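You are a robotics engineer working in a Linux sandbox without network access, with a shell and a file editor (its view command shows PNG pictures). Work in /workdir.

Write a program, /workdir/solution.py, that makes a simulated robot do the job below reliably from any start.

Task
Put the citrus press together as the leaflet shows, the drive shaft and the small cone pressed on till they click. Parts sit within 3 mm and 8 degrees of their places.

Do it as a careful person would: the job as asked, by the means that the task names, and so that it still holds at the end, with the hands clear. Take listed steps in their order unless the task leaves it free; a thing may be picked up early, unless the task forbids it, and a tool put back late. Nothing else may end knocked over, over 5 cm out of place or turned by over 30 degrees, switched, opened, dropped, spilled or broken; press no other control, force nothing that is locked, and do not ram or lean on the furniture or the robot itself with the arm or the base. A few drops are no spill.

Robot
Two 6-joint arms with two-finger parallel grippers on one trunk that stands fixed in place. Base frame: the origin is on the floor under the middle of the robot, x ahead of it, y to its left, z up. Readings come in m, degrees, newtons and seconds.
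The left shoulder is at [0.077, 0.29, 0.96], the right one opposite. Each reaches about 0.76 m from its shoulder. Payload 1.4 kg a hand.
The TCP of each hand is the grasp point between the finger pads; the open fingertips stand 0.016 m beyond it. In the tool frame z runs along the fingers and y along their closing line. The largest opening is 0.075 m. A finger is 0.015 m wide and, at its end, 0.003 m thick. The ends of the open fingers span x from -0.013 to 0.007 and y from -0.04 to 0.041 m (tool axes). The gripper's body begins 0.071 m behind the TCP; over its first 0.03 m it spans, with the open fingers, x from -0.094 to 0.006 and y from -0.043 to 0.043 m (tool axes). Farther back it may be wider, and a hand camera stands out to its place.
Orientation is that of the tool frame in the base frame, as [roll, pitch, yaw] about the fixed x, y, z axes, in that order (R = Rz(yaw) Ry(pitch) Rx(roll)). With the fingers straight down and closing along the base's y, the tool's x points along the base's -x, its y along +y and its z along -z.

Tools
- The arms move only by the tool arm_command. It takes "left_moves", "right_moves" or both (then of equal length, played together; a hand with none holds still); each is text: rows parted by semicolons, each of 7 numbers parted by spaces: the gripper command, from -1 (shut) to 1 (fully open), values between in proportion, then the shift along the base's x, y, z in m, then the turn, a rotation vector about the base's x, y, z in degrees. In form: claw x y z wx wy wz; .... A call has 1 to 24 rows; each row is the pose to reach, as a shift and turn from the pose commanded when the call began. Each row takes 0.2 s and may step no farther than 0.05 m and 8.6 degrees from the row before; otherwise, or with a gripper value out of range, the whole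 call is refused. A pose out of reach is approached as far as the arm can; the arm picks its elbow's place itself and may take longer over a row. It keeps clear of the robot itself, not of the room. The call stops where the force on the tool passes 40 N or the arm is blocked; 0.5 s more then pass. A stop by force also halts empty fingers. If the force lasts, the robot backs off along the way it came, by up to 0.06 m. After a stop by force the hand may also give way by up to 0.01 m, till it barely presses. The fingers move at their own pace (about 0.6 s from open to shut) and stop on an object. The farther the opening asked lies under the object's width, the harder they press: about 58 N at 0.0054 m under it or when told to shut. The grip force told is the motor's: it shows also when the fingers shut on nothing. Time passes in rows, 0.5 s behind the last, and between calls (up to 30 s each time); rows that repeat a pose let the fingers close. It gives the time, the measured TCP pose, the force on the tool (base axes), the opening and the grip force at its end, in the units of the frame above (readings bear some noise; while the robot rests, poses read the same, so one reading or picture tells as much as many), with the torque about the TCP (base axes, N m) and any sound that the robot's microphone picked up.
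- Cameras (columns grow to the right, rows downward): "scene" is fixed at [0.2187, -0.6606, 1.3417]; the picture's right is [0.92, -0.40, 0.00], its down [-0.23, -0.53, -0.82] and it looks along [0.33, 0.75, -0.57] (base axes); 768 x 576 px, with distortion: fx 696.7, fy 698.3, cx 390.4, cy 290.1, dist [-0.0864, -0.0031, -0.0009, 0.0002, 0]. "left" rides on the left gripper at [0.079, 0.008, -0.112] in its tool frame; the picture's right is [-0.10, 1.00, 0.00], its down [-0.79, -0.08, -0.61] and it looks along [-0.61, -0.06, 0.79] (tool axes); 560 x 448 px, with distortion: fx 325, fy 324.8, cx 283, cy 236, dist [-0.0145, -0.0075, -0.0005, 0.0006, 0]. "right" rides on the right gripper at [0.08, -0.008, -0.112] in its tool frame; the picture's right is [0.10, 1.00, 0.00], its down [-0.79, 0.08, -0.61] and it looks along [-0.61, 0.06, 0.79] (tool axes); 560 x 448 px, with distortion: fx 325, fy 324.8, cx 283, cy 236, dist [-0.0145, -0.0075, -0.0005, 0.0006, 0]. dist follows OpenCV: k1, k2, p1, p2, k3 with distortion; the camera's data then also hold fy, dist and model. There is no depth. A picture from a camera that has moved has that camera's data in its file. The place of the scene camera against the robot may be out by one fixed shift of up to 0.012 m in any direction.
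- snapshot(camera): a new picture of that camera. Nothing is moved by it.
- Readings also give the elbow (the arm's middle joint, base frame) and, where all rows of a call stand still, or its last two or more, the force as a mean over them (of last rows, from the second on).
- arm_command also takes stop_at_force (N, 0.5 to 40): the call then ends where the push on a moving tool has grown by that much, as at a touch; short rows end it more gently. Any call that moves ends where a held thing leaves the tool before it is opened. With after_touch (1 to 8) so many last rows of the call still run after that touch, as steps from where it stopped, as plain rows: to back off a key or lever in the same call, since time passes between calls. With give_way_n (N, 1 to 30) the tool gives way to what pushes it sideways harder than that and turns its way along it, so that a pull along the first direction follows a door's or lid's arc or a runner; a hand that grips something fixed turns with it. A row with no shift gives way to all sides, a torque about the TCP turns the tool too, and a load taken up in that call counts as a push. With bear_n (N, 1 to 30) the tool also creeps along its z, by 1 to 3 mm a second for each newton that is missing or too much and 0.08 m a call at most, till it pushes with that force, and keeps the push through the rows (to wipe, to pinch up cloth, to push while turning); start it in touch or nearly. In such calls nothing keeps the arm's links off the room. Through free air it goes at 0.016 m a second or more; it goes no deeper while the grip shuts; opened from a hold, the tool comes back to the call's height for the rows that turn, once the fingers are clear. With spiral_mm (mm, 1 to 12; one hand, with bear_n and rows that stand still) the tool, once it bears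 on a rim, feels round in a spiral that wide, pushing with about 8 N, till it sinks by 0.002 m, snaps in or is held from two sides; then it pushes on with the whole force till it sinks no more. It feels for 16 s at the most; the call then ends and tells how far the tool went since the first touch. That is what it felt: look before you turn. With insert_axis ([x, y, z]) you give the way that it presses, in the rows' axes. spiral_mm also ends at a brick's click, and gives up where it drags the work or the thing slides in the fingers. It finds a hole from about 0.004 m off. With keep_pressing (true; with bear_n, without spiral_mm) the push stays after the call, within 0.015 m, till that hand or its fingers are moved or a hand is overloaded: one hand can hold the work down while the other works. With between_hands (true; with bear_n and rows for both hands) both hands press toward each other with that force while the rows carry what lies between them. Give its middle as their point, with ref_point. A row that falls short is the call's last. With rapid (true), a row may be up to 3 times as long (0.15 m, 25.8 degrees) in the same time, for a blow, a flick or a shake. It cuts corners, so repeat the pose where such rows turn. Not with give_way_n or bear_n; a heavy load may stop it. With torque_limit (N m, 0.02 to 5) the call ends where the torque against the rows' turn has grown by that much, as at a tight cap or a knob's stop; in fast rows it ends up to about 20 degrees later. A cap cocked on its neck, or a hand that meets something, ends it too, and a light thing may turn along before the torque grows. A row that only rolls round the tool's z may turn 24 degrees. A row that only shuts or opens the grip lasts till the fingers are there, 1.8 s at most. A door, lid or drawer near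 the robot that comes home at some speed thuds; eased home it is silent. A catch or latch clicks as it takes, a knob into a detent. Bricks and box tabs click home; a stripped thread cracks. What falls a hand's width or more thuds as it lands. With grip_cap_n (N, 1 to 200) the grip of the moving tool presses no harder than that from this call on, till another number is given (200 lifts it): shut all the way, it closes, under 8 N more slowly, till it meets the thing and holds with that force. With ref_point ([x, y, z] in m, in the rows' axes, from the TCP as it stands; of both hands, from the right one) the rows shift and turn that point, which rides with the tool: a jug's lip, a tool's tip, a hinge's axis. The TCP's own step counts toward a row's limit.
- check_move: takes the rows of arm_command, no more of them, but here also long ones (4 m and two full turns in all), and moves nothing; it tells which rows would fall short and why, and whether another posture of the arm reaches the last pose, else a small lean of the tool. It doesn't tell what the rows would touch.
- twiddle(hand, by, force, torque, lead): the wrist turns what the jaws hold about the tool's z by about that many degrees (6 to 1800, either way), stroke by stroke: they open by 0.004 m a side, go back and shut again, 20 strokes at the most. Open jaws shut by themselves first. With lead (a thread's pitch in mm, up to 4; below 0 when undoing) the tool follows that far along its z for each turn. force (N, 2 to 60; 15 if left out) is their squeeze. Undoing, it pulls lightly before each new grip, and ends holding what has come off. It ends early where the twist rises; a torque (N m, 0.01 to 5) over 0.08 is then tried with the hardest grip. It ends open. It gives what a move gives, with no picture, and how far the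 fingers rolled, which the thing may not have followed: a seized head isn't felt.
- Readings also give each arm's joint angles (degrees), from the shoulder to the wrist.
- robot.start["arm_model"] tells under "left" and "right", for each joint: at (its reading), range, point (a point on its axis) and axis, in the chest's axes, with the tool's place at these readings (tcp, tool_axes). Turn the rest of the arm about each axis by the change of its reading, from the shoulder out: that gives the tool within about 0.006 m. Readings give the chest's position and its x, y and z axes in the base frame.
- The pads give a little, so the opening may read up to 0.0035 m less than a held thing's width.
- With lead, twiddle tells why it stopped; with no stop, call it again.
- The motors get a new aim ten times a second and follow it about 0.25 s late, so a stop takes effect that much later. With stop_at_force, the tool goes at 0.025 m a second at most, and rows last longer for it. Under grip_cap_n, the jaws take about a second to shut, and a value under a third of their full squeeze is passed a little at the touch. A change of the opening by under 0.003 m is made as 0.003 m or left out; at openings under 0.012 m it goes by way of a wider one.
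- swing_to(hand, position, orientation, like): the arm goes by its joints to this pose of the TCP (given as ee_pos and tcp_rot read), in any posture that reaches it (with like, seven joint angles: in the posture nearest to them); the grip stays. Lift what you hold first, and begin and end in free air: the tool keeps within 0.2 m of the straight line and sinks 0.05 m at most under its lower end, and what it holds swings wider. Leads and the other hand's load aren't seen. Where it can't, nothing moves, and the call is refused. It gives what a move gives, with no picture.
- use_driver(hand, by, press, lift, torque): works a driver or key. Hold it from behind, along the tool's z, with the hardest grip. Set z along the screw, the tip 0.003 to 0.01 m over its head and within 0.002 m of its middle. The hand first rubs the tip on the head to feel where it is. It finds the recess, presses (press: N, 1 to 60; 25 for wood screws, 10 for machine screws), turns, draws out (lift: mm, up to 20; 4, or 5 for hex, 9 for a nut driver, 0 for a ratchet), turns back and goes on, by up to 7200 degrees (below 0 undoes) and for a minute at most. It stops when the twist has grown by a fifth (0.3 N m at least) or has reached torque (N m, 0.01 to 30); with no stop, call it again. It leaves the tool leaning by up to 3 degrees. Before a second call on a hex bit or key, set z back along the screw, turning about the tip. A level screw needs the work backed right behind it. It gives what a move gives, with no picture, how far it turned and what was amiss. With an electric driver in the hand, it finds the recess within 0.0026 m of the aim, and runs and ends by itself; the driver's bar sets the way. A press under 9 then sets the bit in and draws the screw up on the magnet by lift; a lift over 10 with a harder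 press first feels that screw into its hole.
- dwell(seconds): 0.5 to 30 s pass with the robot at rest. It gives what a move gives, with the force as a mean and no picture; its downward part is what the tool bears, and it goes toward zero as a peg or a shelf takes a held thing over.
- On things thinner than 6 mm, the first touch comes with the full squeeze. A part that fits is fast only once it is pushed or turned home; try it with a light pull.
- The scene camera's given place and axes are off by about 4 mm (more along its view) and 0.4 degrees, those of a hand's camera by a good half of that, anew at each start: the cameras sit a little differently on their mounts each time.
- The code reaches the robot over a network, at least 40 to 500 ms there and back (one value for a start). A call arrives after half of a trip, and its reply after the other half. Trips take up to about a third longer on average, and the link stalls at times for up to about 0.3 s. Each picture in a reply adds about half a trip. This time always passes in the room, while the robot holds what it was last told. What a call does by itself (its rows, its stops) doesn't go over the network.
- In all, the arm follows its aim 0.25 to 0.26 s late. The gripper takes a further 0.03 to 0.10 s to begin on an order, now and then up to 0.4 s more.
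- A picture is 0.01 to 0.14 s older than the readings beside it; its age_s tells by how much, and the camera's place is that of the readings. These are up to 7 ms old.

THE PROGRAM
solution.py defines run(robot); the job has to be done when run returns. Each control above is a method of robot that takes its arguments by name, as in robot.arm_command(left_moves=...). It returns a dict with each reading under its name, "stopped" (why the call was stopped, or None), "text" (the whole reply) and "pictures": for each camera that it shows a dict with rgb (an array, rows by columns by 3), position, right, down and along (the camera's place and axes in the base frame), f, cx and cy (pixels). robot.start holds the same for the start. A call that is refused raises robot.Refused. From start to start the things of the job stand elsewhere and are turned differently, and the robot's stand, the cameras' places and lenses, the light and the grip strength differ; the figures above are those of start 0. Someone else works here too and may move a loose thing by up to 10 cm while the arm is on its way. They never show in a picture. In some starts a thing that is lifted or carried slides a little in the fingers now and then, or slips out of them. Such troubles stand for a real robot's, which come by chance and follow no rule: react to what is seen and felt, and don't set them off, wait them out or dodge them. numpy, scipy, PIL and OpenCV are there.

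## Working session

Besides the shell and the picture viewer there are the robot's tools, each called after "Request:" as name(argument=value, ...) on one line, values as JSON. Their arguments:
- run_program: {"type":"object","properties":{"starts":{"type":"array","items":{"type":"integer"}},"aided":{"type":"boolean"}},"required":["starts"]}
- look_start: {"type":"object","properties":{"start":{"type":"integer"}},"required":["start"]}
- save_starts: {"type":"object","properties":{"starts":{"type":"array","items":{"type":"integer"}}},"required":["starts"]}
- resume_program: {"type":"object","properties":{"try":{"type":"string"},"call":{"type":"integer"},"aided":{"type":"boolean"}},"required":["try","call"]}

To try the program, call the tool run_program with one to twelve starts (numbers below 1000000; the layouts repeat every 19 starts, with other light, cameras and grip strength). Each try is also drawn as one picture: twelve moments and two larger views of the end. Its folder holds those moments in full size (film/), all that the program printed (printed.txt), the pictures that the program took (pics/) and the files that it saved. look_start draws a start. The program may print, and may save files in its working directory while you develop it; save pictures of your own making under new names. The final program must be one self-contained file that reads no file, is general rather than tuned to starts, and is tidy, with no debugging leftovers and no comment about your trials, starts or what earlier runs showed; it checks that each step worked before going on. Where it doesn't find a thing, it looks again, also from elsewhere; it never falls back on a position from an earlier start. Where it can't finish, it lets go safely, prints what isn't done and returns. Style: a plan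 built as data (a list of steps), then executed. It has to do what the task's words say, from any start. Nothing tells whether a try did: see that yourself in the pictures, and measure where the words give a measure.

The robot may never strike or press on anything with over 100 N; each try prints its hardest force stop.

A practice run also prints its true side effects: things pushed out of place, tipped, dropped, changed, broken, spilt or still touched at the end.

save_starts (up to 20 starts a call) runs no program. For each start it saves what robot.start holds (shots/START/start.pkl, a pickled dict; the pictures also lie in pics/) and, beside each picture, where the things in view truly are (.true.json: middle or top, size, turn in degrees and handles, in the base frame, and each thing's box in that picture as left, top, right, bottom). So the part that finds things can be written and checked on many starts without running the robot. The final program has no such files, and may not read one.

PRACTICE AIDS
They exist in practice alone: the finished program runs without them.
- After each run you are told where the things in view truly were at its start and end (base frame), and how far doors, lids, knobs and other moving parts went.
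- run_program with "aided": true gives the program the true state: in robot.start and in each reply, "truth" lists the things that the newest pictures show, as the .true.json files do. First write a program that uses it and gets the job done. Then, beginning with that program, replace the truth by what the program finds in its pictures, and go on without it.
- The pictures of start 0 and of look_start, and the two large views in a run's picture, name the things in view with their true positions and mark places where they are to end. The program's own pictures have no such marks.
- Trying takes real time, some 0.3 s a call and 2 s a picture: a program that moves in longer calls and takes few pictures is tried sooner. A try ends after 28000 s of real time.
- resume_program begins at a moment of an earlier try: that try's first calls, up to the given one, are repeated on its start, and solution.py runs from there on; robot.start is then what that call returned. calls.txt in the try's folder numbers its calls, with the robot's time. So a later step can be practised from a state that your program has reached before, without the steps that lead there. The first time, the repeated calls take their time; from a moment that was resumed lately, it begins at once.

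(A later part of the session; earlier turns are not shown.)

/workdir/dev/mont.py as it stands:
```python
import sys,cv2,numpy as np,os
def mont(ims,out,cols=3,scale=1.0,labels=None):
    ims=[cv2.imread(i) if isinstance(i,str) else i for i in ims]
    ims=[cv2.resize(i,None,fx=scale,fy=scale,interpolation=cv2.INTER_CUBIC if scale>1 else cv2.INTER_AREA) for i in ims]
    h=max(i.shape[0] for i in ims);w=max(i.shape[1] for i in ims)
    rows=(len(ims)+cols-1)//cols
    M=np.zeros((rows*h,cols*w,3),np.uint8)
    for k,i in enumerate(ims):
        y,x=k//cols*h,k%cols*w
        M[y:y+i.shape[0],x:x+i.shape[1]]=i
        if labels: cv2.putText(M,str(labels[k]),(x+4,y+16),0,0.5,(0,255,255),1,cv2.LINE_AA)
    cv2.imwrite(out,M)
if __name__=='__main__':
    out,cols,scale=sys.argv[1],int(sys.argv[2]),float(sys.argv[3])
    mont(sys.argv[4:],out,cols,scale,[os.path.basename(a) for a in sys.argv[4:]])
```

```bash
cd /workdir && cat dev/src/70_job.py
```

```text
# ---------------------------------------------------------------- the job

NEEDED = ['base', 'shaft holder'] + [step.part for step in PLAN]
SWEEP = [(0.42, 0), (0.3, -0.13), (0.3, 0.08), (0.55, -0.15), (0.55, 0.08)]
HOVER = 14 * MM
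ATTEMPTS = 9
CLEAR_LEAD, SURE_LEAD = 20, 80
SPUN = variance(0, 0, 0, 4)     # lets a picture correct a heading that earlier ones got wrong


@dataclass
class Target:
    """Where a held part is to go: a pose in a frame (None for the room), and the close fits on the way down."""
    frame: str
    local: np.ndarray
    gates: tuple = ()
    clicks: bool = False


def viewing_pose(target, distance, yaw, slant):
    """The TCP pose from which the hand's camera sees the target at that distance and slant from the vertical."""
    sight = carry(turn(Z, yaw) @ turn(Y, -slant), -Z)
    return hand_pose(target - distance * sight, yaw, slant - 20) @ pose((-0.079, 0, 0.112))


class Job:
    def __init__(self, robot):
        self.rig = Rig(robot)
        self.done = []
        self.step, self.attempt = None, 0
        self.failed = []            # (part, hand, yaw) of the grips that came to nothing
        self.sweeps = Counter()     # how often each thing was sought everywhere in vain
        self.sightings = Counter()  # in how many pictures each thing was seen
        self.heading_known = True
        self.origin = None          # where the part in hand was taken from
        self.grasp = None           # and how it was to be held

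    def where(self, name, frame=None):
        return self.rig.belief.where(name, frame)

    def park(self, hand):
        goal = joints_for(hand, hand_pose((0.25, 0.45 * SIDE[hand], 0.97), 30 * SIDE[hand], 10))
        if np.abs(goal - self.rig.belief.joints[hand]).max() > 5:
            self.rig.travel(hand, goal)

    # ------------------------------------------------------------ finding things

    def missing(self):
        return [name for name in NEEDED if not self.rig.belief.knows(name) and name not in self.done]

    def sought(self, name):
        """Whether to search a picture for a thing. The shaft looks like much else, so its holder comes first."""
        if name == 'yoghurt dome':
            return not self.step and not self.rig.belief.knows(name)
        return name in self.missing() and (name != 'drive shaft' or self.rig.belief.knows('shaft holder'))

    def perches(self, name):
        """Where a thing may be other than on the table."""
        knows, found = self.rig.belief.knows, []
        if name == 'drive shaft' and knows('shaft holder'):
            found.append(('shaft holder', pose(5 * MM * Z), variance(0.7, 0.3, 0.7, 8)))
        if self.step and name == self.step.part and self.origin and knows('base'):
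            heights = np.arange(self.step.seat * MM, top_of(self.rig.belief, 'base') - TABLE + 6 * MM, 9 * MM)
            found += [('base', pose(height * Z), variance(2, 4, 6, 8)) for height in heights]
            if name == 'seal ring':
                found += [('base', pose(spot * MM), variance(7, 0.3, 1, 8)) for spot in arc(29, 50, 0, 315, 8)]
                found += [('base', pose(111 * MM * Z) @ turn(Z, yaw) @ turn(Y, 18), variance(2, 3, 7, 8))
                          for yaw in range(0, 360, 60)]        # cocked on the shaft's shoulder
        return found

    def observe(self, view):
        """Takes in a picture: tracks the known things, notes those that are gone, and seeks the missing ones."""
        rig = self.rig
        seen = rig.track(view)
        for name, quality in seen.items():
            if quality >= TRACKED or rig.belief.parent.get(name, '') is not None:
                continue
            if view.bare(rig.belief, name) > 0.15 or name in LOOKALIKE and view.shown(rig.belief, name) > 0.7:
                seen[name] = rig.refit(view, name, LYING_LOOSE)
                if seen[name] < TRACKED and not rig.search(view, name) and view.bare(rig.belief, name) > 0.5:
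                    rig.belief.forget(name)
                if name == 'shaft holder' and rig.belief.parent.get('drive shaft') == name:
                    rig.belief.forget('drive shaft')
        for name in SHARPNESS:
            if self.sought(name) and rig.search(view, name, self.perches(name)):
                seen[name] = 1.0
        clear = [name for name in rig.belief.things() if seen.get(name, 0) >= TRACKED]
        self.sightings.update(clear)
        for name in filter(HEADINGS.get, clear):
            if rig.belief.parent[name] not in (None, 'shaft holder'):
                if name == self.step.part:
                    rig.align(view, name)
            elif name != 'base' or rig.lead(name) < SURE_LEAD and rig.belief.parent.get('jug') != name:
                rig.vote(view, name)
        self.enclose()
        return seen

    def enclose(self):
        """Sets the bounds round the things on the table. Once the work has begun they only grow."""
        rig = self.rig
        corners = [np.reshape(rig.bounds, (2, 2)).T] * bool(self.step)
        corners += [self.where(name)[:2, 3] + SHAPES[name].radius * np.array([[-1], [1]])
                    for name in NEEDED if rig.belief.parent.get(name, '') is None]
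        if corners:
            (near, right), (far, left) = np.vstack(corners).min(0), np.vstack(corners).max(0)
            rig.bounds = near, far, right, left

    def view_from(self, hand, target):
        """Takes a hand's camera to a free place from which it sees the target, and looks."""
        rig, space = self.rig, self.rig.space(hand)
        for distance, yaw, slant in product((0.31, 0.38), (65, 50, 35, 80), (42, 35, 50, 28, 58, 66)):
            joints = rig.belief.reading_for(hand, viewing_pose(target, distance, -SIDE[hand] * yaw, slant))
            if joint_room(joints) > 6 and space.slack(joints, FULL_OPENING) > 25 * MM:
                rig.travel(hand, joints)
                return self.observe(rig.look(hand))
        return {}

    def seek(self, *needed):
        """Looks from one place after another for what is missing; again and again only for what is needed."""
        def wanting():
            return [name for name in self.missing() if self.sweeps[name] < (3 if name in needed else 1)]

        busy = self.step and self.rig.holder(self.step.part)
        level = TABLE + (0.14 if self.done and 'base' in wanting() else 0.04)
        for spot in SWEEP:
            for hand in SIDE:
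                if wanting() and hand != busy:
                    self.park(OTHER[hand])
                    self.view_from(hand, np.r_[spot, level])
            if wanting():
                self.observe(self.rig.look('scene'))
        self.sweeps = Counter({name: self.sweeps[name] + 1 for name in self.missing()})
        for name in set(needed) & set(self.missing()):
            raise Trouble(f'the {name} is nowhere to be seen')

    def go_round(self):
        """Looks at the base from both sides, which shows where its label is."""
        for hand in SIDE:
            middle = self.where('base')[:3, 3] + 0.04 * Z
            self.park(OTHER[hand])
            self.rig.belief.loosen('base', SPUN)
            self.view_from(hand, middle)

    def survey(self):
        for camera in ('scene', 'left', 'right'):
            self.observe(View(camera, self.rig.robot.start['pictures'][camera]))
        if not self.rig.belief.knows('base'):
            self.seek('base')
        self.go_round()
        for name in NEEDED:
            if self.sightings[name] < 2:    # one picture may deceive
                self.rig.belief.forget(name)
        self.enclose()

    # ------------------------------------------------------------ taking a part

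    def seat(self, spin=0):
        return Target('base', pose(self.step.seat * MM * Z, spin * DEG * Z), self.step.gates, self.step.clicks)

    def goal(self, target):
        return upright(self.where(target.frame) @ target.local)

    def headroom(self, target):
        """How far over the target a part hangs free."""
        if target.frame == 'base':
            return top_of(self.rig.belief, 'base') - self.goal(target)[2, 3] + HOVER
        return LIFT if target.frame else 2 * HOVER

    def site(self, target):
        return Site(self.rig.belief, self.rig.bounds, self.step, self.goal(target), self.headroom(target))

    def present_place(self):
        frame = self.rig.belief.parent[self.step.part]
        return Target(frame, self.where(self.step.part, frame), (17,) if frame == 'shaft holder' else ())

    def sight(self, hand, expected):
        """Looks at the part that the hand is about to take."""
        part = self.step.part
        self.rig.belief.loosen(part, SPUN)
        seen = self.observe(self.rig.look(hand))
        if not self.rig.belief.knows(part) or any(self.rig.miss(part, expected)[[0, 2]] > (25, 25)):
            raise Trouble('it is not where it was')
        if seen.get(part, TRACKED) < 0.7 * TRACKED:
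            self.rig.belief.forget(part)
            raise Trouble('it does not look as it should')

    def pick(self, move):
        rig, step, hand = self.rig, self.step, move.hand
        start = self.where(step.part)

        def stance(height):
            return raised(self.where(step.part) @ move.grasp, height)

        over = approach_height(rig.belief, step)
        self.failed.append((step.part, hand, heading(stance(0) @ turn(Y, 180))))
        self.park(OTHER[hand])
        rig.opening[hand] = open_width(step)
        rig.travel(hand, rig.belief.reading_for(hand, stance(over + 28 * MM)))
        self.sight(hand, start)
        rig.bring(hand, hand, stance(over + 14 * MM), (1.5, 5, 1.5))
        rig.bring(hand, hand, stance(8 * MM), (3, 3, 2), 2)
        self.sight(hand, start)
        rig.bring(hand, hand, stance(0), (0.8, 0.9, 1.5))
        rig.set_fingers(hand, step.shut * MM)
        if abs(rig.belief.opening[hand] / MM + 1.5 - step.width) > 3.5:
            raise Trouble('the fingers missed it')
        place = self.present_place()
        self.origin, self.grasp = place if place.frame != 'base' else self.origin, move.grasp
        rig.votes.pop(step.part, None)
        rig.belief.grip(step.part, hand)
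        if place.frame:
            rig.belief.loosen(place.frame, variance(1.5, 0, 0, 0))
            if not rig.thread(hand, step.part, self.goal(place), (self.headroom(place) - 10 * MM) / MM):
                raise Trouble('it is stuck')
        rig.rise(hand, 15 * MM if place.frame else LIFT)
        self.watch()

    def fetch(self, step):
        """Gets the part into a hand, in a grip from which it can go to its seat."""
        rig = self.rig
        for _ in range(5):
            self.step = step
            self.seek(step.part, 'base')
            problem = rig.belief, rig.bounds, step, self.site(self.seat()), self.heading_known, self.failed
            move = next_move(*problem)
            if move.cost > 2 * AWKWARD:
                move = cheapest([move, *clearing_moves(*problem)])
            if move.cost == np.inf:
                rig.belief.forget(step.part)
                raise Trouble('no grip takes it to its seat')
            self.step = move.step
            self.pick(move)
            if move.stop is None:
                return
            self.put(Target(None, move.stop))
            self.failed = []
        raise Trouble('it is still not in a good grip')

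    def watch(self):
        """Looks at the held part and what lies round it. Gives the quality with which each thing was seen."""
        rig, step = self.rig, self.step
        hand = rig.holder(step.part)
        rig.belief.loosen(step.part, rig.belief.sliding(step.part, 0.6, 0.8))
        view = rig.look(hand)
        seen = self.observe(view)
        quality = seen.get(step.part, 0)
        if quality < TRACKED:
            quality = rig.refit(view, step.part, rig.belief.sliding(step.part, 4, 8), (0, -12, 12, -24, 24))
        empty = abs(rig.belief.opening[hand] / MM - step.width) > 6
        if empty or quality < TRACKED and step.shut and view.colour_fit(rig.belief, step.part) < 0.3:
            rig.belief.forget(step.part)
            raise Trouble('it slipped out of the fingers')
        return seen

    def inspect(self):
        """Shows the part's underside to the other hand's camera, to learn the socket's heading."""
        rig, part = self.rig, self.step.part
        hand = rig.holder(part)
        other, side = OTHER[hand], SIDE[hand]
        rig.travel(hand, rig.belief.reading_for(hand, hand_pose((0.37, 0.05 * side, 1.04), -65 * side, 76)))
        self.watch()
        for distance in (0.24, 0.28):
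            tcp = hand_pose((0, 0, 0), 75 * side, 70)
            tcp[:3, 3] = self.where(part)[:3, 3] - carry(tcp @ rig.belief.local[other + ' lens'], distance * Z)
            rig.travel(other, rig.belief.reading_for(other, tcp))
            view = rig.look(other)
            spin = view.socket_heading(rig.belief, part) if rig.track(view).get(part, 0) >= TRACKED else None
            if spin is not None:
                rig.belief.respin(part, spin)
                self.heading_known = True
                return self.park(other)
        self.park(other)
        raise Trouble('its socket cannot be made out')

    # ------------------------------------------------------------ placing a part

    def easiest(self, target, spins, grasp):
        """The target, turned by that one of the spins at which the grasp does best; None if none will do."""
        site, hand = self.site(target), self.rig.holder(self.step.part)
        cost, spin = min(((site.cost(hand, turn(Z, spin) @ grasp, -1.5 * MM), spin) for spin in spins), default=(np.inf, 0))
        return replace(target, local=target.local @ turn(Z, spin)) if cost < np.inf else None

    def aim(self, target, both=False):
        """Looks at the held part and at what it is to go on; with the other hand's camera too, if need be."""
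        rig, part = self.rig, self.step.part
        marks = ['base'] + self.done if target.frame == 'base' else [target.frame] * bool(target.frame)
        expected = self.goal(target)
        qualities = [quality for name, quality in self.watch().items() if name in marks]
        if both or marks and max(qualities, default=0) < TRACKED:
            rig.belief.loosen(part, rig.belief.sliding(part, 5, 5))
            seen = self.view_from(OTHER[rig.holder(part)], self.where(part)[:3, 3])
            qualities += [quality for name, quality in seen.items() if name in marks]
        if max(qualities, default=TRACKED) < TRACKED:
            rig.belief.forget(target.frame)
        shift, spin = np.linalg.norm(gap(expected, self.goal(target)).reshape(2, 3), axis=1)
        if shift > 25 * MM or spin > 15 * DEG:
            raise Trouble(f'the {target.frame} is not where it was')

    def pass_gate(self, target, gate):
        """Lines the part up over a close fit and leads it in."""
        rig, step, part = self.rig, self.step, self.step.part
        hand = rig.holder(part)
        for again in (False, True):
            rig.thread(hand, part, self.goal(target), gate + RUN_UP)
            self.aim(target, both=again or step.shut)
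            if tilt(self.where(part)) > 9:
                raise Trouble('it has turned between the fingers')
            if rig.glide(hand, part, self.goal(target), gate, gently=step.shut):
                return
            rig.wiggle(hand, part, 10 * (step.period > TURN))
            if rig.miss(part, self.goal(target))[1] < gate - 5:
                return
            rig.ease(hand)
        raise Trouble('it does not find its way in')

    def push_home(self, target):
        """Presses harder and harder till the part clicks, or sits if it has no catch."""
        rig, part = self.rig, self.step.part
        hand = rig.holder(part)

        def over():
            return rig.miss(part, self.goal(target))[1]

        if not rig.thread(hand, part, self.goal(target), 3) and over() > 7 and target.frame:
            rig.ease(hand)
            gate = over()
            if self.step.shut:      # a ring that binds on the shaft slides down it once it is let go
                self.watch()
                gate = target.gates[-1]
                if over() < gate - 10:
                    return
            self.pass_gate(target, gate)
            rig.thread(hand, part, self.goal(target), 3)
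        stance, point = rig.belief.joints[hand], carry(self.where(part), self.step.tip * MM * Z)
        with suppress(Trouble):
            for force in (4, 10, 16, 21, 26, 31) if target.clicks else (4, 8, 12):
                rig.press(hand, stance, point, force)
                if (rig.clicked if target.clicks else over() < 1.5) or rig.miss(part, self.goal(target))[0] > 10:
                    break
        home = over() < (1.5 if target.frame else 8)
        with suppress(Trouble):
            rig.ease(hand)
        if target.frame:
            rig.belief.loosen(target.frame, variance(1, 0, 0, 0.5))
        if not home and not target.clicks:
            self.watch()
            home = over() < 2.5
        if not (rig.clicked if target.clicks else home):
            raise Trouble('it does not go home')

    def put(self, target):
        """Carries the held part to the target, seats it and lets go."""
        rig, step = self.rig, self.step
        hand = rig.holder(step.part)
        self.park(OTHER[hand])
        hover = raised(self.goal(target), self.headroom(target))
        rig.travel(hand, rig.belief.reading_for(hand, hover @ self.where(hand, step.part)))
        self.aim(target)
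        rig.bring(hand, step.part, raised(self.goal(target), self.headroom(target)), (2, 5, 2), 3)
        rig.clicked = False
        for gate in target.gates:
            self.pass_gate(target, gate)
        self.push_home(target)
        spin = heading(inverse(self.goal(target)) @ self.where(step.part))
        doubt = variance(0.5, 2, 2, 3) if target.frame else variance(2.5, 0.2, 0.1, 3)
        rig.belief.put(step.part, target.frame, target.local @ turn(Z, spin), doubt)
        rig.set_fingers(hand, open_width(step))
        self.withdraw(hand)

    def withdraw(self, hand):
        """Lifts a hand, with its load, clear of what it stands at."""
        rig, tcp = self.rig, self.where(hand)
        lowest = min([tcp[2, 3] - 18 * MM] + [self.where(name)[2, 3] for name in NEEDED if rig.holder(name) == hand])
        tops = [self.where(name)[2, 3] + SHAPES[name].height for name in rig.belief.things() if not rig.holder(name)
                and np.linalg.norm(self.where(name)[:2, 3] - tcp[:2, 3]) < SHAPES[name].radius + 50 * MM]
        rig.rise(hand, max(tops + [TABLE + 50 * MM]) + 25 * MM - lowest)

    def seated(self):
        """Whether the part is believed to sit in its place."""
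        step = self.step
        if self.rig.belief.parent.get(step.part) != 'base':
            return False
        T = self.where(step.part, 'base')
        askew = abs(wrap(heading(T), step.period)) if step.period > TURN else 0
        leeway = step.leeway if self.attempt < ATTEMPTS - 3 else Step.leeway
        return np.hypot(*T[:2, 3]) < 2.5 * MM and abs(T[2, 3] / MM - step.seat) < 2.5 and tilt(T) < 5 and askew < leeway

    def check(self, hand):
        """Looks whether the part sits, if need be from elsewhere too."""
        rig, part = self.rig, self.step.part
        seen = self.observe(rig.look(hand))
        if self.step.period == 360:     # the fingers hide its heading
            seen = {}
        for viewer in (OTHER[hand], hand):
            if self.step.clicks or seen.get(part, 0) >= TRACKED and self.seated():
                return
            if rig.belief.knows(part):
                self.park(OTHER[viewer])
                seen = self.view_from(viewer, self.where(part)[:3, 3])
        if seen.get(part, 0) < TRACKED:
            rig.belief.forget(part)
        if not self.seated():
            raise Trouble('it does not sit in its place')

    def place_aside(self, grasp):
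        """Where the held part can be set down in this grasp: where it was taken from, or on a free spot."""
        rig = self.rig
        spots = [Target(None, spot) for spot in free_spots(rig.belief, rig.bounds, self.step.part)]
        for target in [self.origin] + spots:
            if target.frame is None or rig.belief.knows(target.frame):
                target = self.easiest(target, YAWS if target.frame else YAWS[self.site(target).roomy()], grasp)
                if target:
                    return target
        return None

    def set_aside(self):
        target = self.place_aside(self.where(self.rig.holder(self.step.part), self.step.part))
        if target:
            self.put(target)
        else:
            self.lay_down()

    def lay_down(self):
        """Lowers the held part till it rests and lets go, however it lies between the fingers by now."""
        rig, part = self.rig, self.step.part
        hand = rig.holder(part)
        with suppress(Trouble):
            if target := self.place_aside(self.grasp):
                hover = raised(self.goal(target) @ self.grasp, self.headroom(target) + HOVER)
                rig.travel(hand, rig.belief.reading_for(hand, hover))
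        with suppress(Trouble):
            rig.thread(hand, hand, self.where(hand), (TABLE - self.where(part)[2, 3]) / MM)
            rig.ease(hand)
        rig.belief.forget(part)
        rig.set_fingers(hand, open_width(self.step))
        self.withdraw(hand)

    def mount(self):
        """Puts the held part in its seat and checks it."""
        step = self.step
        hand = self.rig.holder(step.part)
        self.seek('base')
        if step.period == 360 and self.rig.lead('base') < CLEAR_LEAD:
            self.go_round()
        if step.socket:
            self.inspect()
        target = self.easiest(self.seat(), range(0, 360, step.period), self.where(hand, step.part))
        if target is None:
            self.set_aside()
            raise Trouble('it needs another grip')
        self.put(target)
        self.check(hand)

    # ------------------------------------------------------------ working through the plan

    def recover(self):
        """After trouble, gets both hands free of whatever they touch."""
        rig = self.rig
        for hand in SIDE:
            if self.where(hand)[2, 3] < TABLE + 0.22:
                rig.ease(hand)
                if rig.holder(self.step.part) != hand:
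                    rig.set_fingers(hand, open_width(self.step))
                try:
                    self.withdraw(hand)
                except Trouble:     # it may be caught under the robot's stand
                    rig.slide(hand, np.r_[20 * MM * X, 0, 0, 0])
                    self.withdraw(hand)
        if rig.holder(self.step.part):
            self.watch()

    def carry_out(self, step):
        """Works at one step till it is seen to be done. Gives whether it is."""
        self.step, self.failed, self.origin, self.heading_known = step, [], None, not step.socket
        self.rig.clicked = False
        for attempt in range(ATTEMPTS):
            self.attempt = attempt
            try:
                if attempt:
                    self.recover()
                    if self.step is not step and self.rig.holder(self.step.part):
                        self.set_aside()
                    self.step = step
                    self.seek(step.part, 'base')
                if self.rig.holder(step.part) or not (self.rig.clicked if step.clicks else self.seated()):
                    if not self.rig.holder(step.part):
                        self.fetch(step)
                    self.mount()
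                self.done.append(step.part)
                return True
            except Trouble as trouble:
                print(f'{step.part}: {trouble}')
        return False

    def finish(self):
        """Sets down what is still held, and clears both hands."""
        if self.step and self.step.part not in self.done:
            with suppress(Trouble):
                self.recover()
            for let_go in (self.set_aside, self.lay_down):
                with suppress(Trouble):
                    if self.rig.holder(self.step.part):
                        let_go()
        for hand in SIDE:
            with suppress(Trouble):
                self.park(hand)


def run(robot):
    job = Job(robot)
    try:
        with suppress(Trouble):
            job.survey()
        for step in PLAN:
            if not job.carry_out(step):
                break
    except Exception as error:      # whatever went wrong, the hands still have to let go
        print(f'Stopped by {error!r}')
    job.finish()
    left = [step.part for step in PLAN if step.part not in job.done]
    print('Not done: ' + ', '.join(left) if left else 'The citrus press is together.')
```

```bash
cd /workdir && cat dev/dv.py && cat dev/hook.py && ls runs | tr '\n' ' ' && nproc
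```

```text
import sys,time,pickle,glob,json; sys.path.insert(0,'/workdir/dev')
from sol import *
from mont import mont
np.set_printoptions(precision=4, suppress=True, linewidth=200)
TN={'citrus press base':'base','juice jug':'jug','pulp strainer':'strainer','pulp wiper':'wiper','clear dome':'yoghurt dome'}
import functools
@functools.lru_cache(2)
def _log(run): return pickle.load(open(sorted(glob.glob(f'/workdir/runs/{run}*/log.pkl'))[0],'rb'))
def load(run): d=_log(run); return d[0] if isinstance(d,tuple) else d
def truth_of(lst): return {TN.get(t['name'],t['name']):t for t in lst}
def shot(s):
    st=pickle.load(open(f'/workdir/shots/{s}/start.pkl','rb')); T={}
    for f in glob.glob(f'/workdir/shots/{s}/pics/*.true.json'):
        d=json.load(open(f)); T.update(truth_of(d if isinstance(d,list) else d.get('things',d.get('truth',[]))))
    return st,T
def draw(v,b,names=None,around=None,size=500,zoom=None,flip=True):
    names=names or b.things()+([v.camera] if v.camera in SIDE else [])
    f=-1 if v.camera in SIDE and flip else 1; h,w=v.image.shape[:2]
    if around is None: k=(zoom or 1); dim=(int(w*k),int(h*k)); c=np.array([w-1,h-1])/2
    else:
        P=v.pixel(carry(b.where(around,v.lens),SHAPES[around].skin(0.005))); lo,hi=P.min(0),P.max(0); c=(lo+hi)/2; k=zoom or size/((hi-lo).max()*1.15+14); dim=(size,size)
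    k*=f; M=np.array([[k,0,dim[0]/2-k*c[0]],[0,k,dim[1]/2-k*c[1]]])
    im=cv2.warpAffine(np.ascontiguousarray(v.data['rgb'][:,:,::-1]),M,dim,flags=cv2.INTER_CUBIC)
    for n in names:
        if n=='-': continue
        o=v.outline(b,n)
        if o is None: continue
        for p in o.pixels@M[:,:2].T+M[:,2]: cv2.circle(im,tuple(np.int32(p*16)),16 if abs(k)>1.6 else 8,(255,0,255) if n not in('seal ring','wiper') else (255,255,0),-1,cv2.LINE_AA,4)
    return im
ORDER=['base','strainer','large cone','wiper','seal ring','small cone','shaft holder','drive shaft','jug','dust cover','yoghurt dome']
def frames(L,b):
    """yields views in order, following the readings in belief holder b[0]"""
    for i,(n,kw,o) in enumerate(L):
        if 'left_ee_pos' in o:
            for h in SIDE: b[0].follow(h,read_pose(o,h),o[h+'_grip_width'])
        for c,p in o.get('pictures',{}).items(): yield i,View(c,p),truth_of(o.get('truth',[]))
def short(n): return n.split()[-1][:3]+n[0]
def true_belief(s):
    st,T=shot(s); b=first_belief(st)
    for n,t in T.items():
        if n in SHAPES:
            P=pose([*t['centre'][:2],TABLE+(0.005 if n=='drive shaft' else 0)],Z*t['yaw']*DEG)
            b.put(n,None,P@pose(-0.005*X) if n=='jug' else P,LYING_LOOSE)
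    c=[(b.where(n)[:2,3],SHAPES[n].radius) for n in b.things() if n!='yoghurt dome']
    return b,(min(p[0]-r for p,r in c),max(p[0]+r for p,r in c),min(p[1]-r for p,r in c),max(p[1]+r for p,r in c))
def views(run):
    d=_log(run); V=d[1] if isinstance(d,tuple) else pickle.load(open(sorted(glob.glob(f'/workdir/runs/{run}*/views.pkl'))[0],'rb')); out=[]
    for i,c,d,x,y in V:
        d=d if d['rgb'].ndim==3 else dict(d,rgb=cv2.imdecode(d['rgb'],1)); a,b=Belief(),Belief(); a.__dict__,b.__dict__=x,y; out.append((i,c,d,a,b))
    return out


# ---- development hook
import pickle as _pk, time as _time, traceback as _tb
np.set_printoptions(precision=1, suppress=True, linewidth=200)
LOG = []; VIEWS = []; _T0 = _time.time()
_STD = ('t:', 'left_', 'right_', 'chest', 'left joints allow', 'right joints allow')
class Proxy:
    def __init__(s, r): s.r = r; s.start = r.start; s.Refused = r.Refused; LOG.append(('start', {}, r.start))
    def __getattr__(s, name):
        def call(**kw):
            out = getattr(s.r, name)(**kw); LOG.append((name, kw, {k: v for k, v in out.items() if k != 'pictures'}))
            if name != 'snapshot':
                extra = [l for l in out['text'].split('\n') if not l.startswith(_STD)]
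                opt = {k: v for k, v in kw.items() if not k.endswith('_moves') and k != 'insert_axis'}
                h = 'left' if 'left_moves' in kw else 'right'
                if extra or opt: say(h[0], opt, 'F', out[h + '_wrist_force'], 'w', out[h + '_grip_width'], out[h + '_gripper_force'], extra or '')
            return out
        return call
_F = open('detail.txt', 'w'); _print = print
def say(*a): _print('#%d' % (len(LOG) - 1), *a, file=_F, flush=True)
def print(*a):
    if str(a[0]).startswith('Stopped by'): _tb.print_exc(file=__import__('sys').stdout)
    say('!!', *a); _print('#%d' % (len(LOG) - 1), *a, flush=True)
def short(n): return n.split()[-1][:3] + n[0]
def _wrap(cls, name, after=None, before=None):
    f = getattr(cls, name)
    def g(s, *a, **k):
        if before: before(s, *a, **k)
        r = f(s, *a, **k)
        if after: after(s, r, *a, **k)
        return r
    setattr(cls, name, g)
_track = Rig.track
def _t(s, view, *a, **k):
    before = s.belief.copy(); seen = _track(s, view, *a, **k)
    VIEWS.append((len(LOG) - 1, view.camera, dict(view.data, rgb=cv2.imencode('.png', view.data['rgb'])[1]), before, s.belief.copy()))
    say(' v%d' % (len(VIEWS) - 1), view.camera[0], ' '.join('%s %.2f(%.1f)' % (short(n), q, 1000 * np.linalg.norm(s.belief.where(n, view.lens)[:3, 3] - before.where(n, view.lens)[:3, 3])) for n, q in seen.items()))
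    return seen
Rig.track = _t
def rel(job, a, b):
    if not job.rig.belief.knows(a) or (b and not job.rig.belief.knows(b)): return '?'
    T = job.where(a, b); return '%s in %s: %s tilt %.1f head %.1f' % (short(a), b, T[:3, 3] * 1000, tilt(T), heading(T))
def inhand(job):
    p = job.step.part; h = job.rig.holder(p); T = job.where(p, h)
    return 'in hand %s lean %.1f w %.1f f %.1f' % (T[:3, 3] * 1000, np.arctan2(-T[0, 2], -T[2, 2]) / DEG, job.rig.belief.opening[h] * 1000, job.rig.reading[h + '_gripper_force'])
_wrap(Rig, 'search', lambda s, r, view, name, *a: (r or len(VIEWS) > 3) and say('  search', view.camera[0], name, r and (s.belief.parent[name], s.belief.where(name)[:3, 3] * 1000)))
_wrap(Belief, 'respin', lambda s, r, name, d: say('  RESPIN', name, '%.1f' % d))
_wrap(Rig, 'refit', lambda s, r, view, name, *a: say('  refit', name, '%.2f' % r))
_wrap(Rig, 'thread', lambda s, r, hand, name, goal, h, *a: say('  thread', round(h, 1), r, s.miss(name, goal), 'z%.0f' % (s.strain(hand)[2] / MM)))
def strain(r, h): return gap(read_pose(r.reading, h), r.command[h]) / (MM, MM, MM, DEG, DEG, DEG)
_wrap(Rig, 'travel', lambda s, r, h, g: np.abs(strain(s, h)[:3]).max() > 11 and say('  STRAIN', strain(s, h)))
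_wrap(Rig, 'wiggle', lambda s, r, h, *a: say('  WIGGLE', strain(s, h)))
_wrap(Rig, 'press', lambda s, r, h, st, p, f: say('  press', f, 'F', s.reading.get(h + '_mean force'), 'moved', gap(link_poses(h, st)[-1], read_pose(s.reading, h)) / (MM, MM, MM, DEG, DEG, DEG)))
_wrap(Job, 'watch', lambda s, r: say('  ', inhand(s)))
_wrap(Job, 'pick', before=lambda s, m: say('PICK', m.step.part, m.hand, 'cost %.1f' % m.cost, 'yaw %d lean %d' % (heading(s.where(s.step.part) @ m.grasp @ turn(Y, 180)), 180 - tilt(m.grasp)), 'stop', None if m.stop is None else (m.stop[:2, 3] * 1000, round(heading(m.stop)))))
_wrap(Job, 'push_home', lambda s, r, t: say('  home', s.rig.miss(s.step.part, s.goal(t))))
_wrap(Job, 'inspect', lambda s, r: say('  socket', rel(s, s.step.part, s.rig.holder(s.step.part))))
_wrap(Job, 'survey', lambda s, r: (say('SURVEY', np.array(s.rig.bounds) * 1000, rel(s, 'base', None), s.missing(), 'lead', s.rig.lead('base'), 'dome', s.rig.belief.knows('yoghurt dome')), checkpoint(s, 'survey')))
_wrap(Job, 'carry_out', lambda s, r, step: (say('DONE' if r else 'FAILED', rel(s, step.part, 'base'), 't %.0f real %.0f' % (s.rig.reading['t'], _time.time() - _T0)), checkpoint(s, short(step.part))))
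def dump():
    _pk.dump((LOG, [(i, c, d, x.__dict__, y.__dict__) for i, c, d, x, y in VIEWS]), open('log.pkl', 'wb'))
def checkpoint(job, tag):
    r = job.rig; n = max(i for i, l in enumerate(LOG) if l[0] != 'snapshot')
    _pk.dump((r.belief.__dict__, {k: v for k, v in r.__dict__.items() if k not in ('robot', 'belief')}, job.done), open('cp_%s_%d.pkl' % (tag, n), 'wb'))
def restore(robot, path):
    b, rd, done = _pk.load(open(path, 'rb')); job = Job.__new__(Job); job.done = done; job.step = None; job.sweeps = Counter(); job.sightings = Counter()
    r = job.rig = Rig.__new__(Rig); r.belief = Belief(); r.belief.__dict__ = b; r.__dict__.update(rd); r.robot = robot; r.__dict__.setdefault('command', {h: read_pose(robot.start, h) for h in SIDE}); return job
_run = run
def run(robot):
    try: _run(Proxy(robot))
    except Exception: _tb.print_exc(file=__import__('sys').stdout)
    finally: dump()
002_start17 003_start2 004_start12 005_start10 006_start2 007_start7 008_start2 009_start2 010_start0 010_start2 011_start0 012_start8 013_start8 014_start8 015_start22 015_start24 015_start26 015_start27 015_start31 015_start37 016_start20 016_start23 016_start25 016_start28 016_start30 016_start32 016_start33 016_start34 016_start35 016_start36 016_start45 016_start46 017_start22 017_start25 017_start30 017_start35 017_start38 017_start40 017_start43 017_start46 017_start48 017_start50 017_start56 017_start65 018_start58 018_start60 018_start61 018_start62 018_start64 018_start66 018_start68 018_start70 018_start71 018_start72 018_start74 018_start75 019_start76 019_start77 019_start78 019_start79 019_start80 019_start81 019_start82 019_start83 019_start84 019_start85 019_start86 019_start87 020_start76 020_start83 020_start86 020_start88 020_start89 020_start90 020_start91 020_start92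 020_start93 020_start94 020_start95 020_start96 021_start100 021_start101 021_start102 021_start103 021_start104 021_start105 021_start106 021_start107 021_start112 021_start97 021_start98 021_start99 022_start108 022_start109 022_start110 022_start111 022_start113 022_start114 022_start115 022_start121 022_start122 022_start125 022_start126 022_start131 023_start108 024_start127 024_start128 024_start130 024_start132 024_start133 024_start140 024_start141 024_start145 024_start146 024_start147 024_start159 024_start160 2
```

```bash
cd /workdir && grep -H "RESPIN" runs/02[04]_*/detail.txt runs/019_*/detail.txt runs/018_*/detail.txt | awk -F'[/: ]+' '$4!="" {print $2,$4,$5,$6,$7,$8,$9}' | awk '{n=substr($2,2)+0; if (n>25) print}' | grep -v "small cone" | head -120; ls runs/024_start127
```

```text
020_start88 #162 RESPIN jug 49.9  
020_start93 #29 RESPIN base 94.4  
020_start93 #53 RESPIN base -90.6  
024_start127 #157 RESPIN jug -15.0  
024_start127 #181 RESPIN jug 16.5  
024_start127 #220 RESPIN jug 21.0  
024_start127 #240 RESPIN jug -22.5  
024_start132 #107 RESPIN jug -135.3  
024_start132 #109 RESPIN jug 153.2  
024_start132 #150 RESPIN jug -13.9  
024_start146 #159 RESPIN jug -18.0  
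024_start146 #180 RESPIN jug 21.0  
calls.txt
cp_conl_520.pkl
cp_cons_441.pkl
cp_covd_561.pkl
cp_jugj_295.pkl
cp_rins_126.pkl
cp_shad_65.pkl
cp_strs_350.pkl
cp_survey_5.pkl
cp_wipw_388.pkl
detail.txt
film
film.png
log.pkl
pics
printed.txt
solution.py
```

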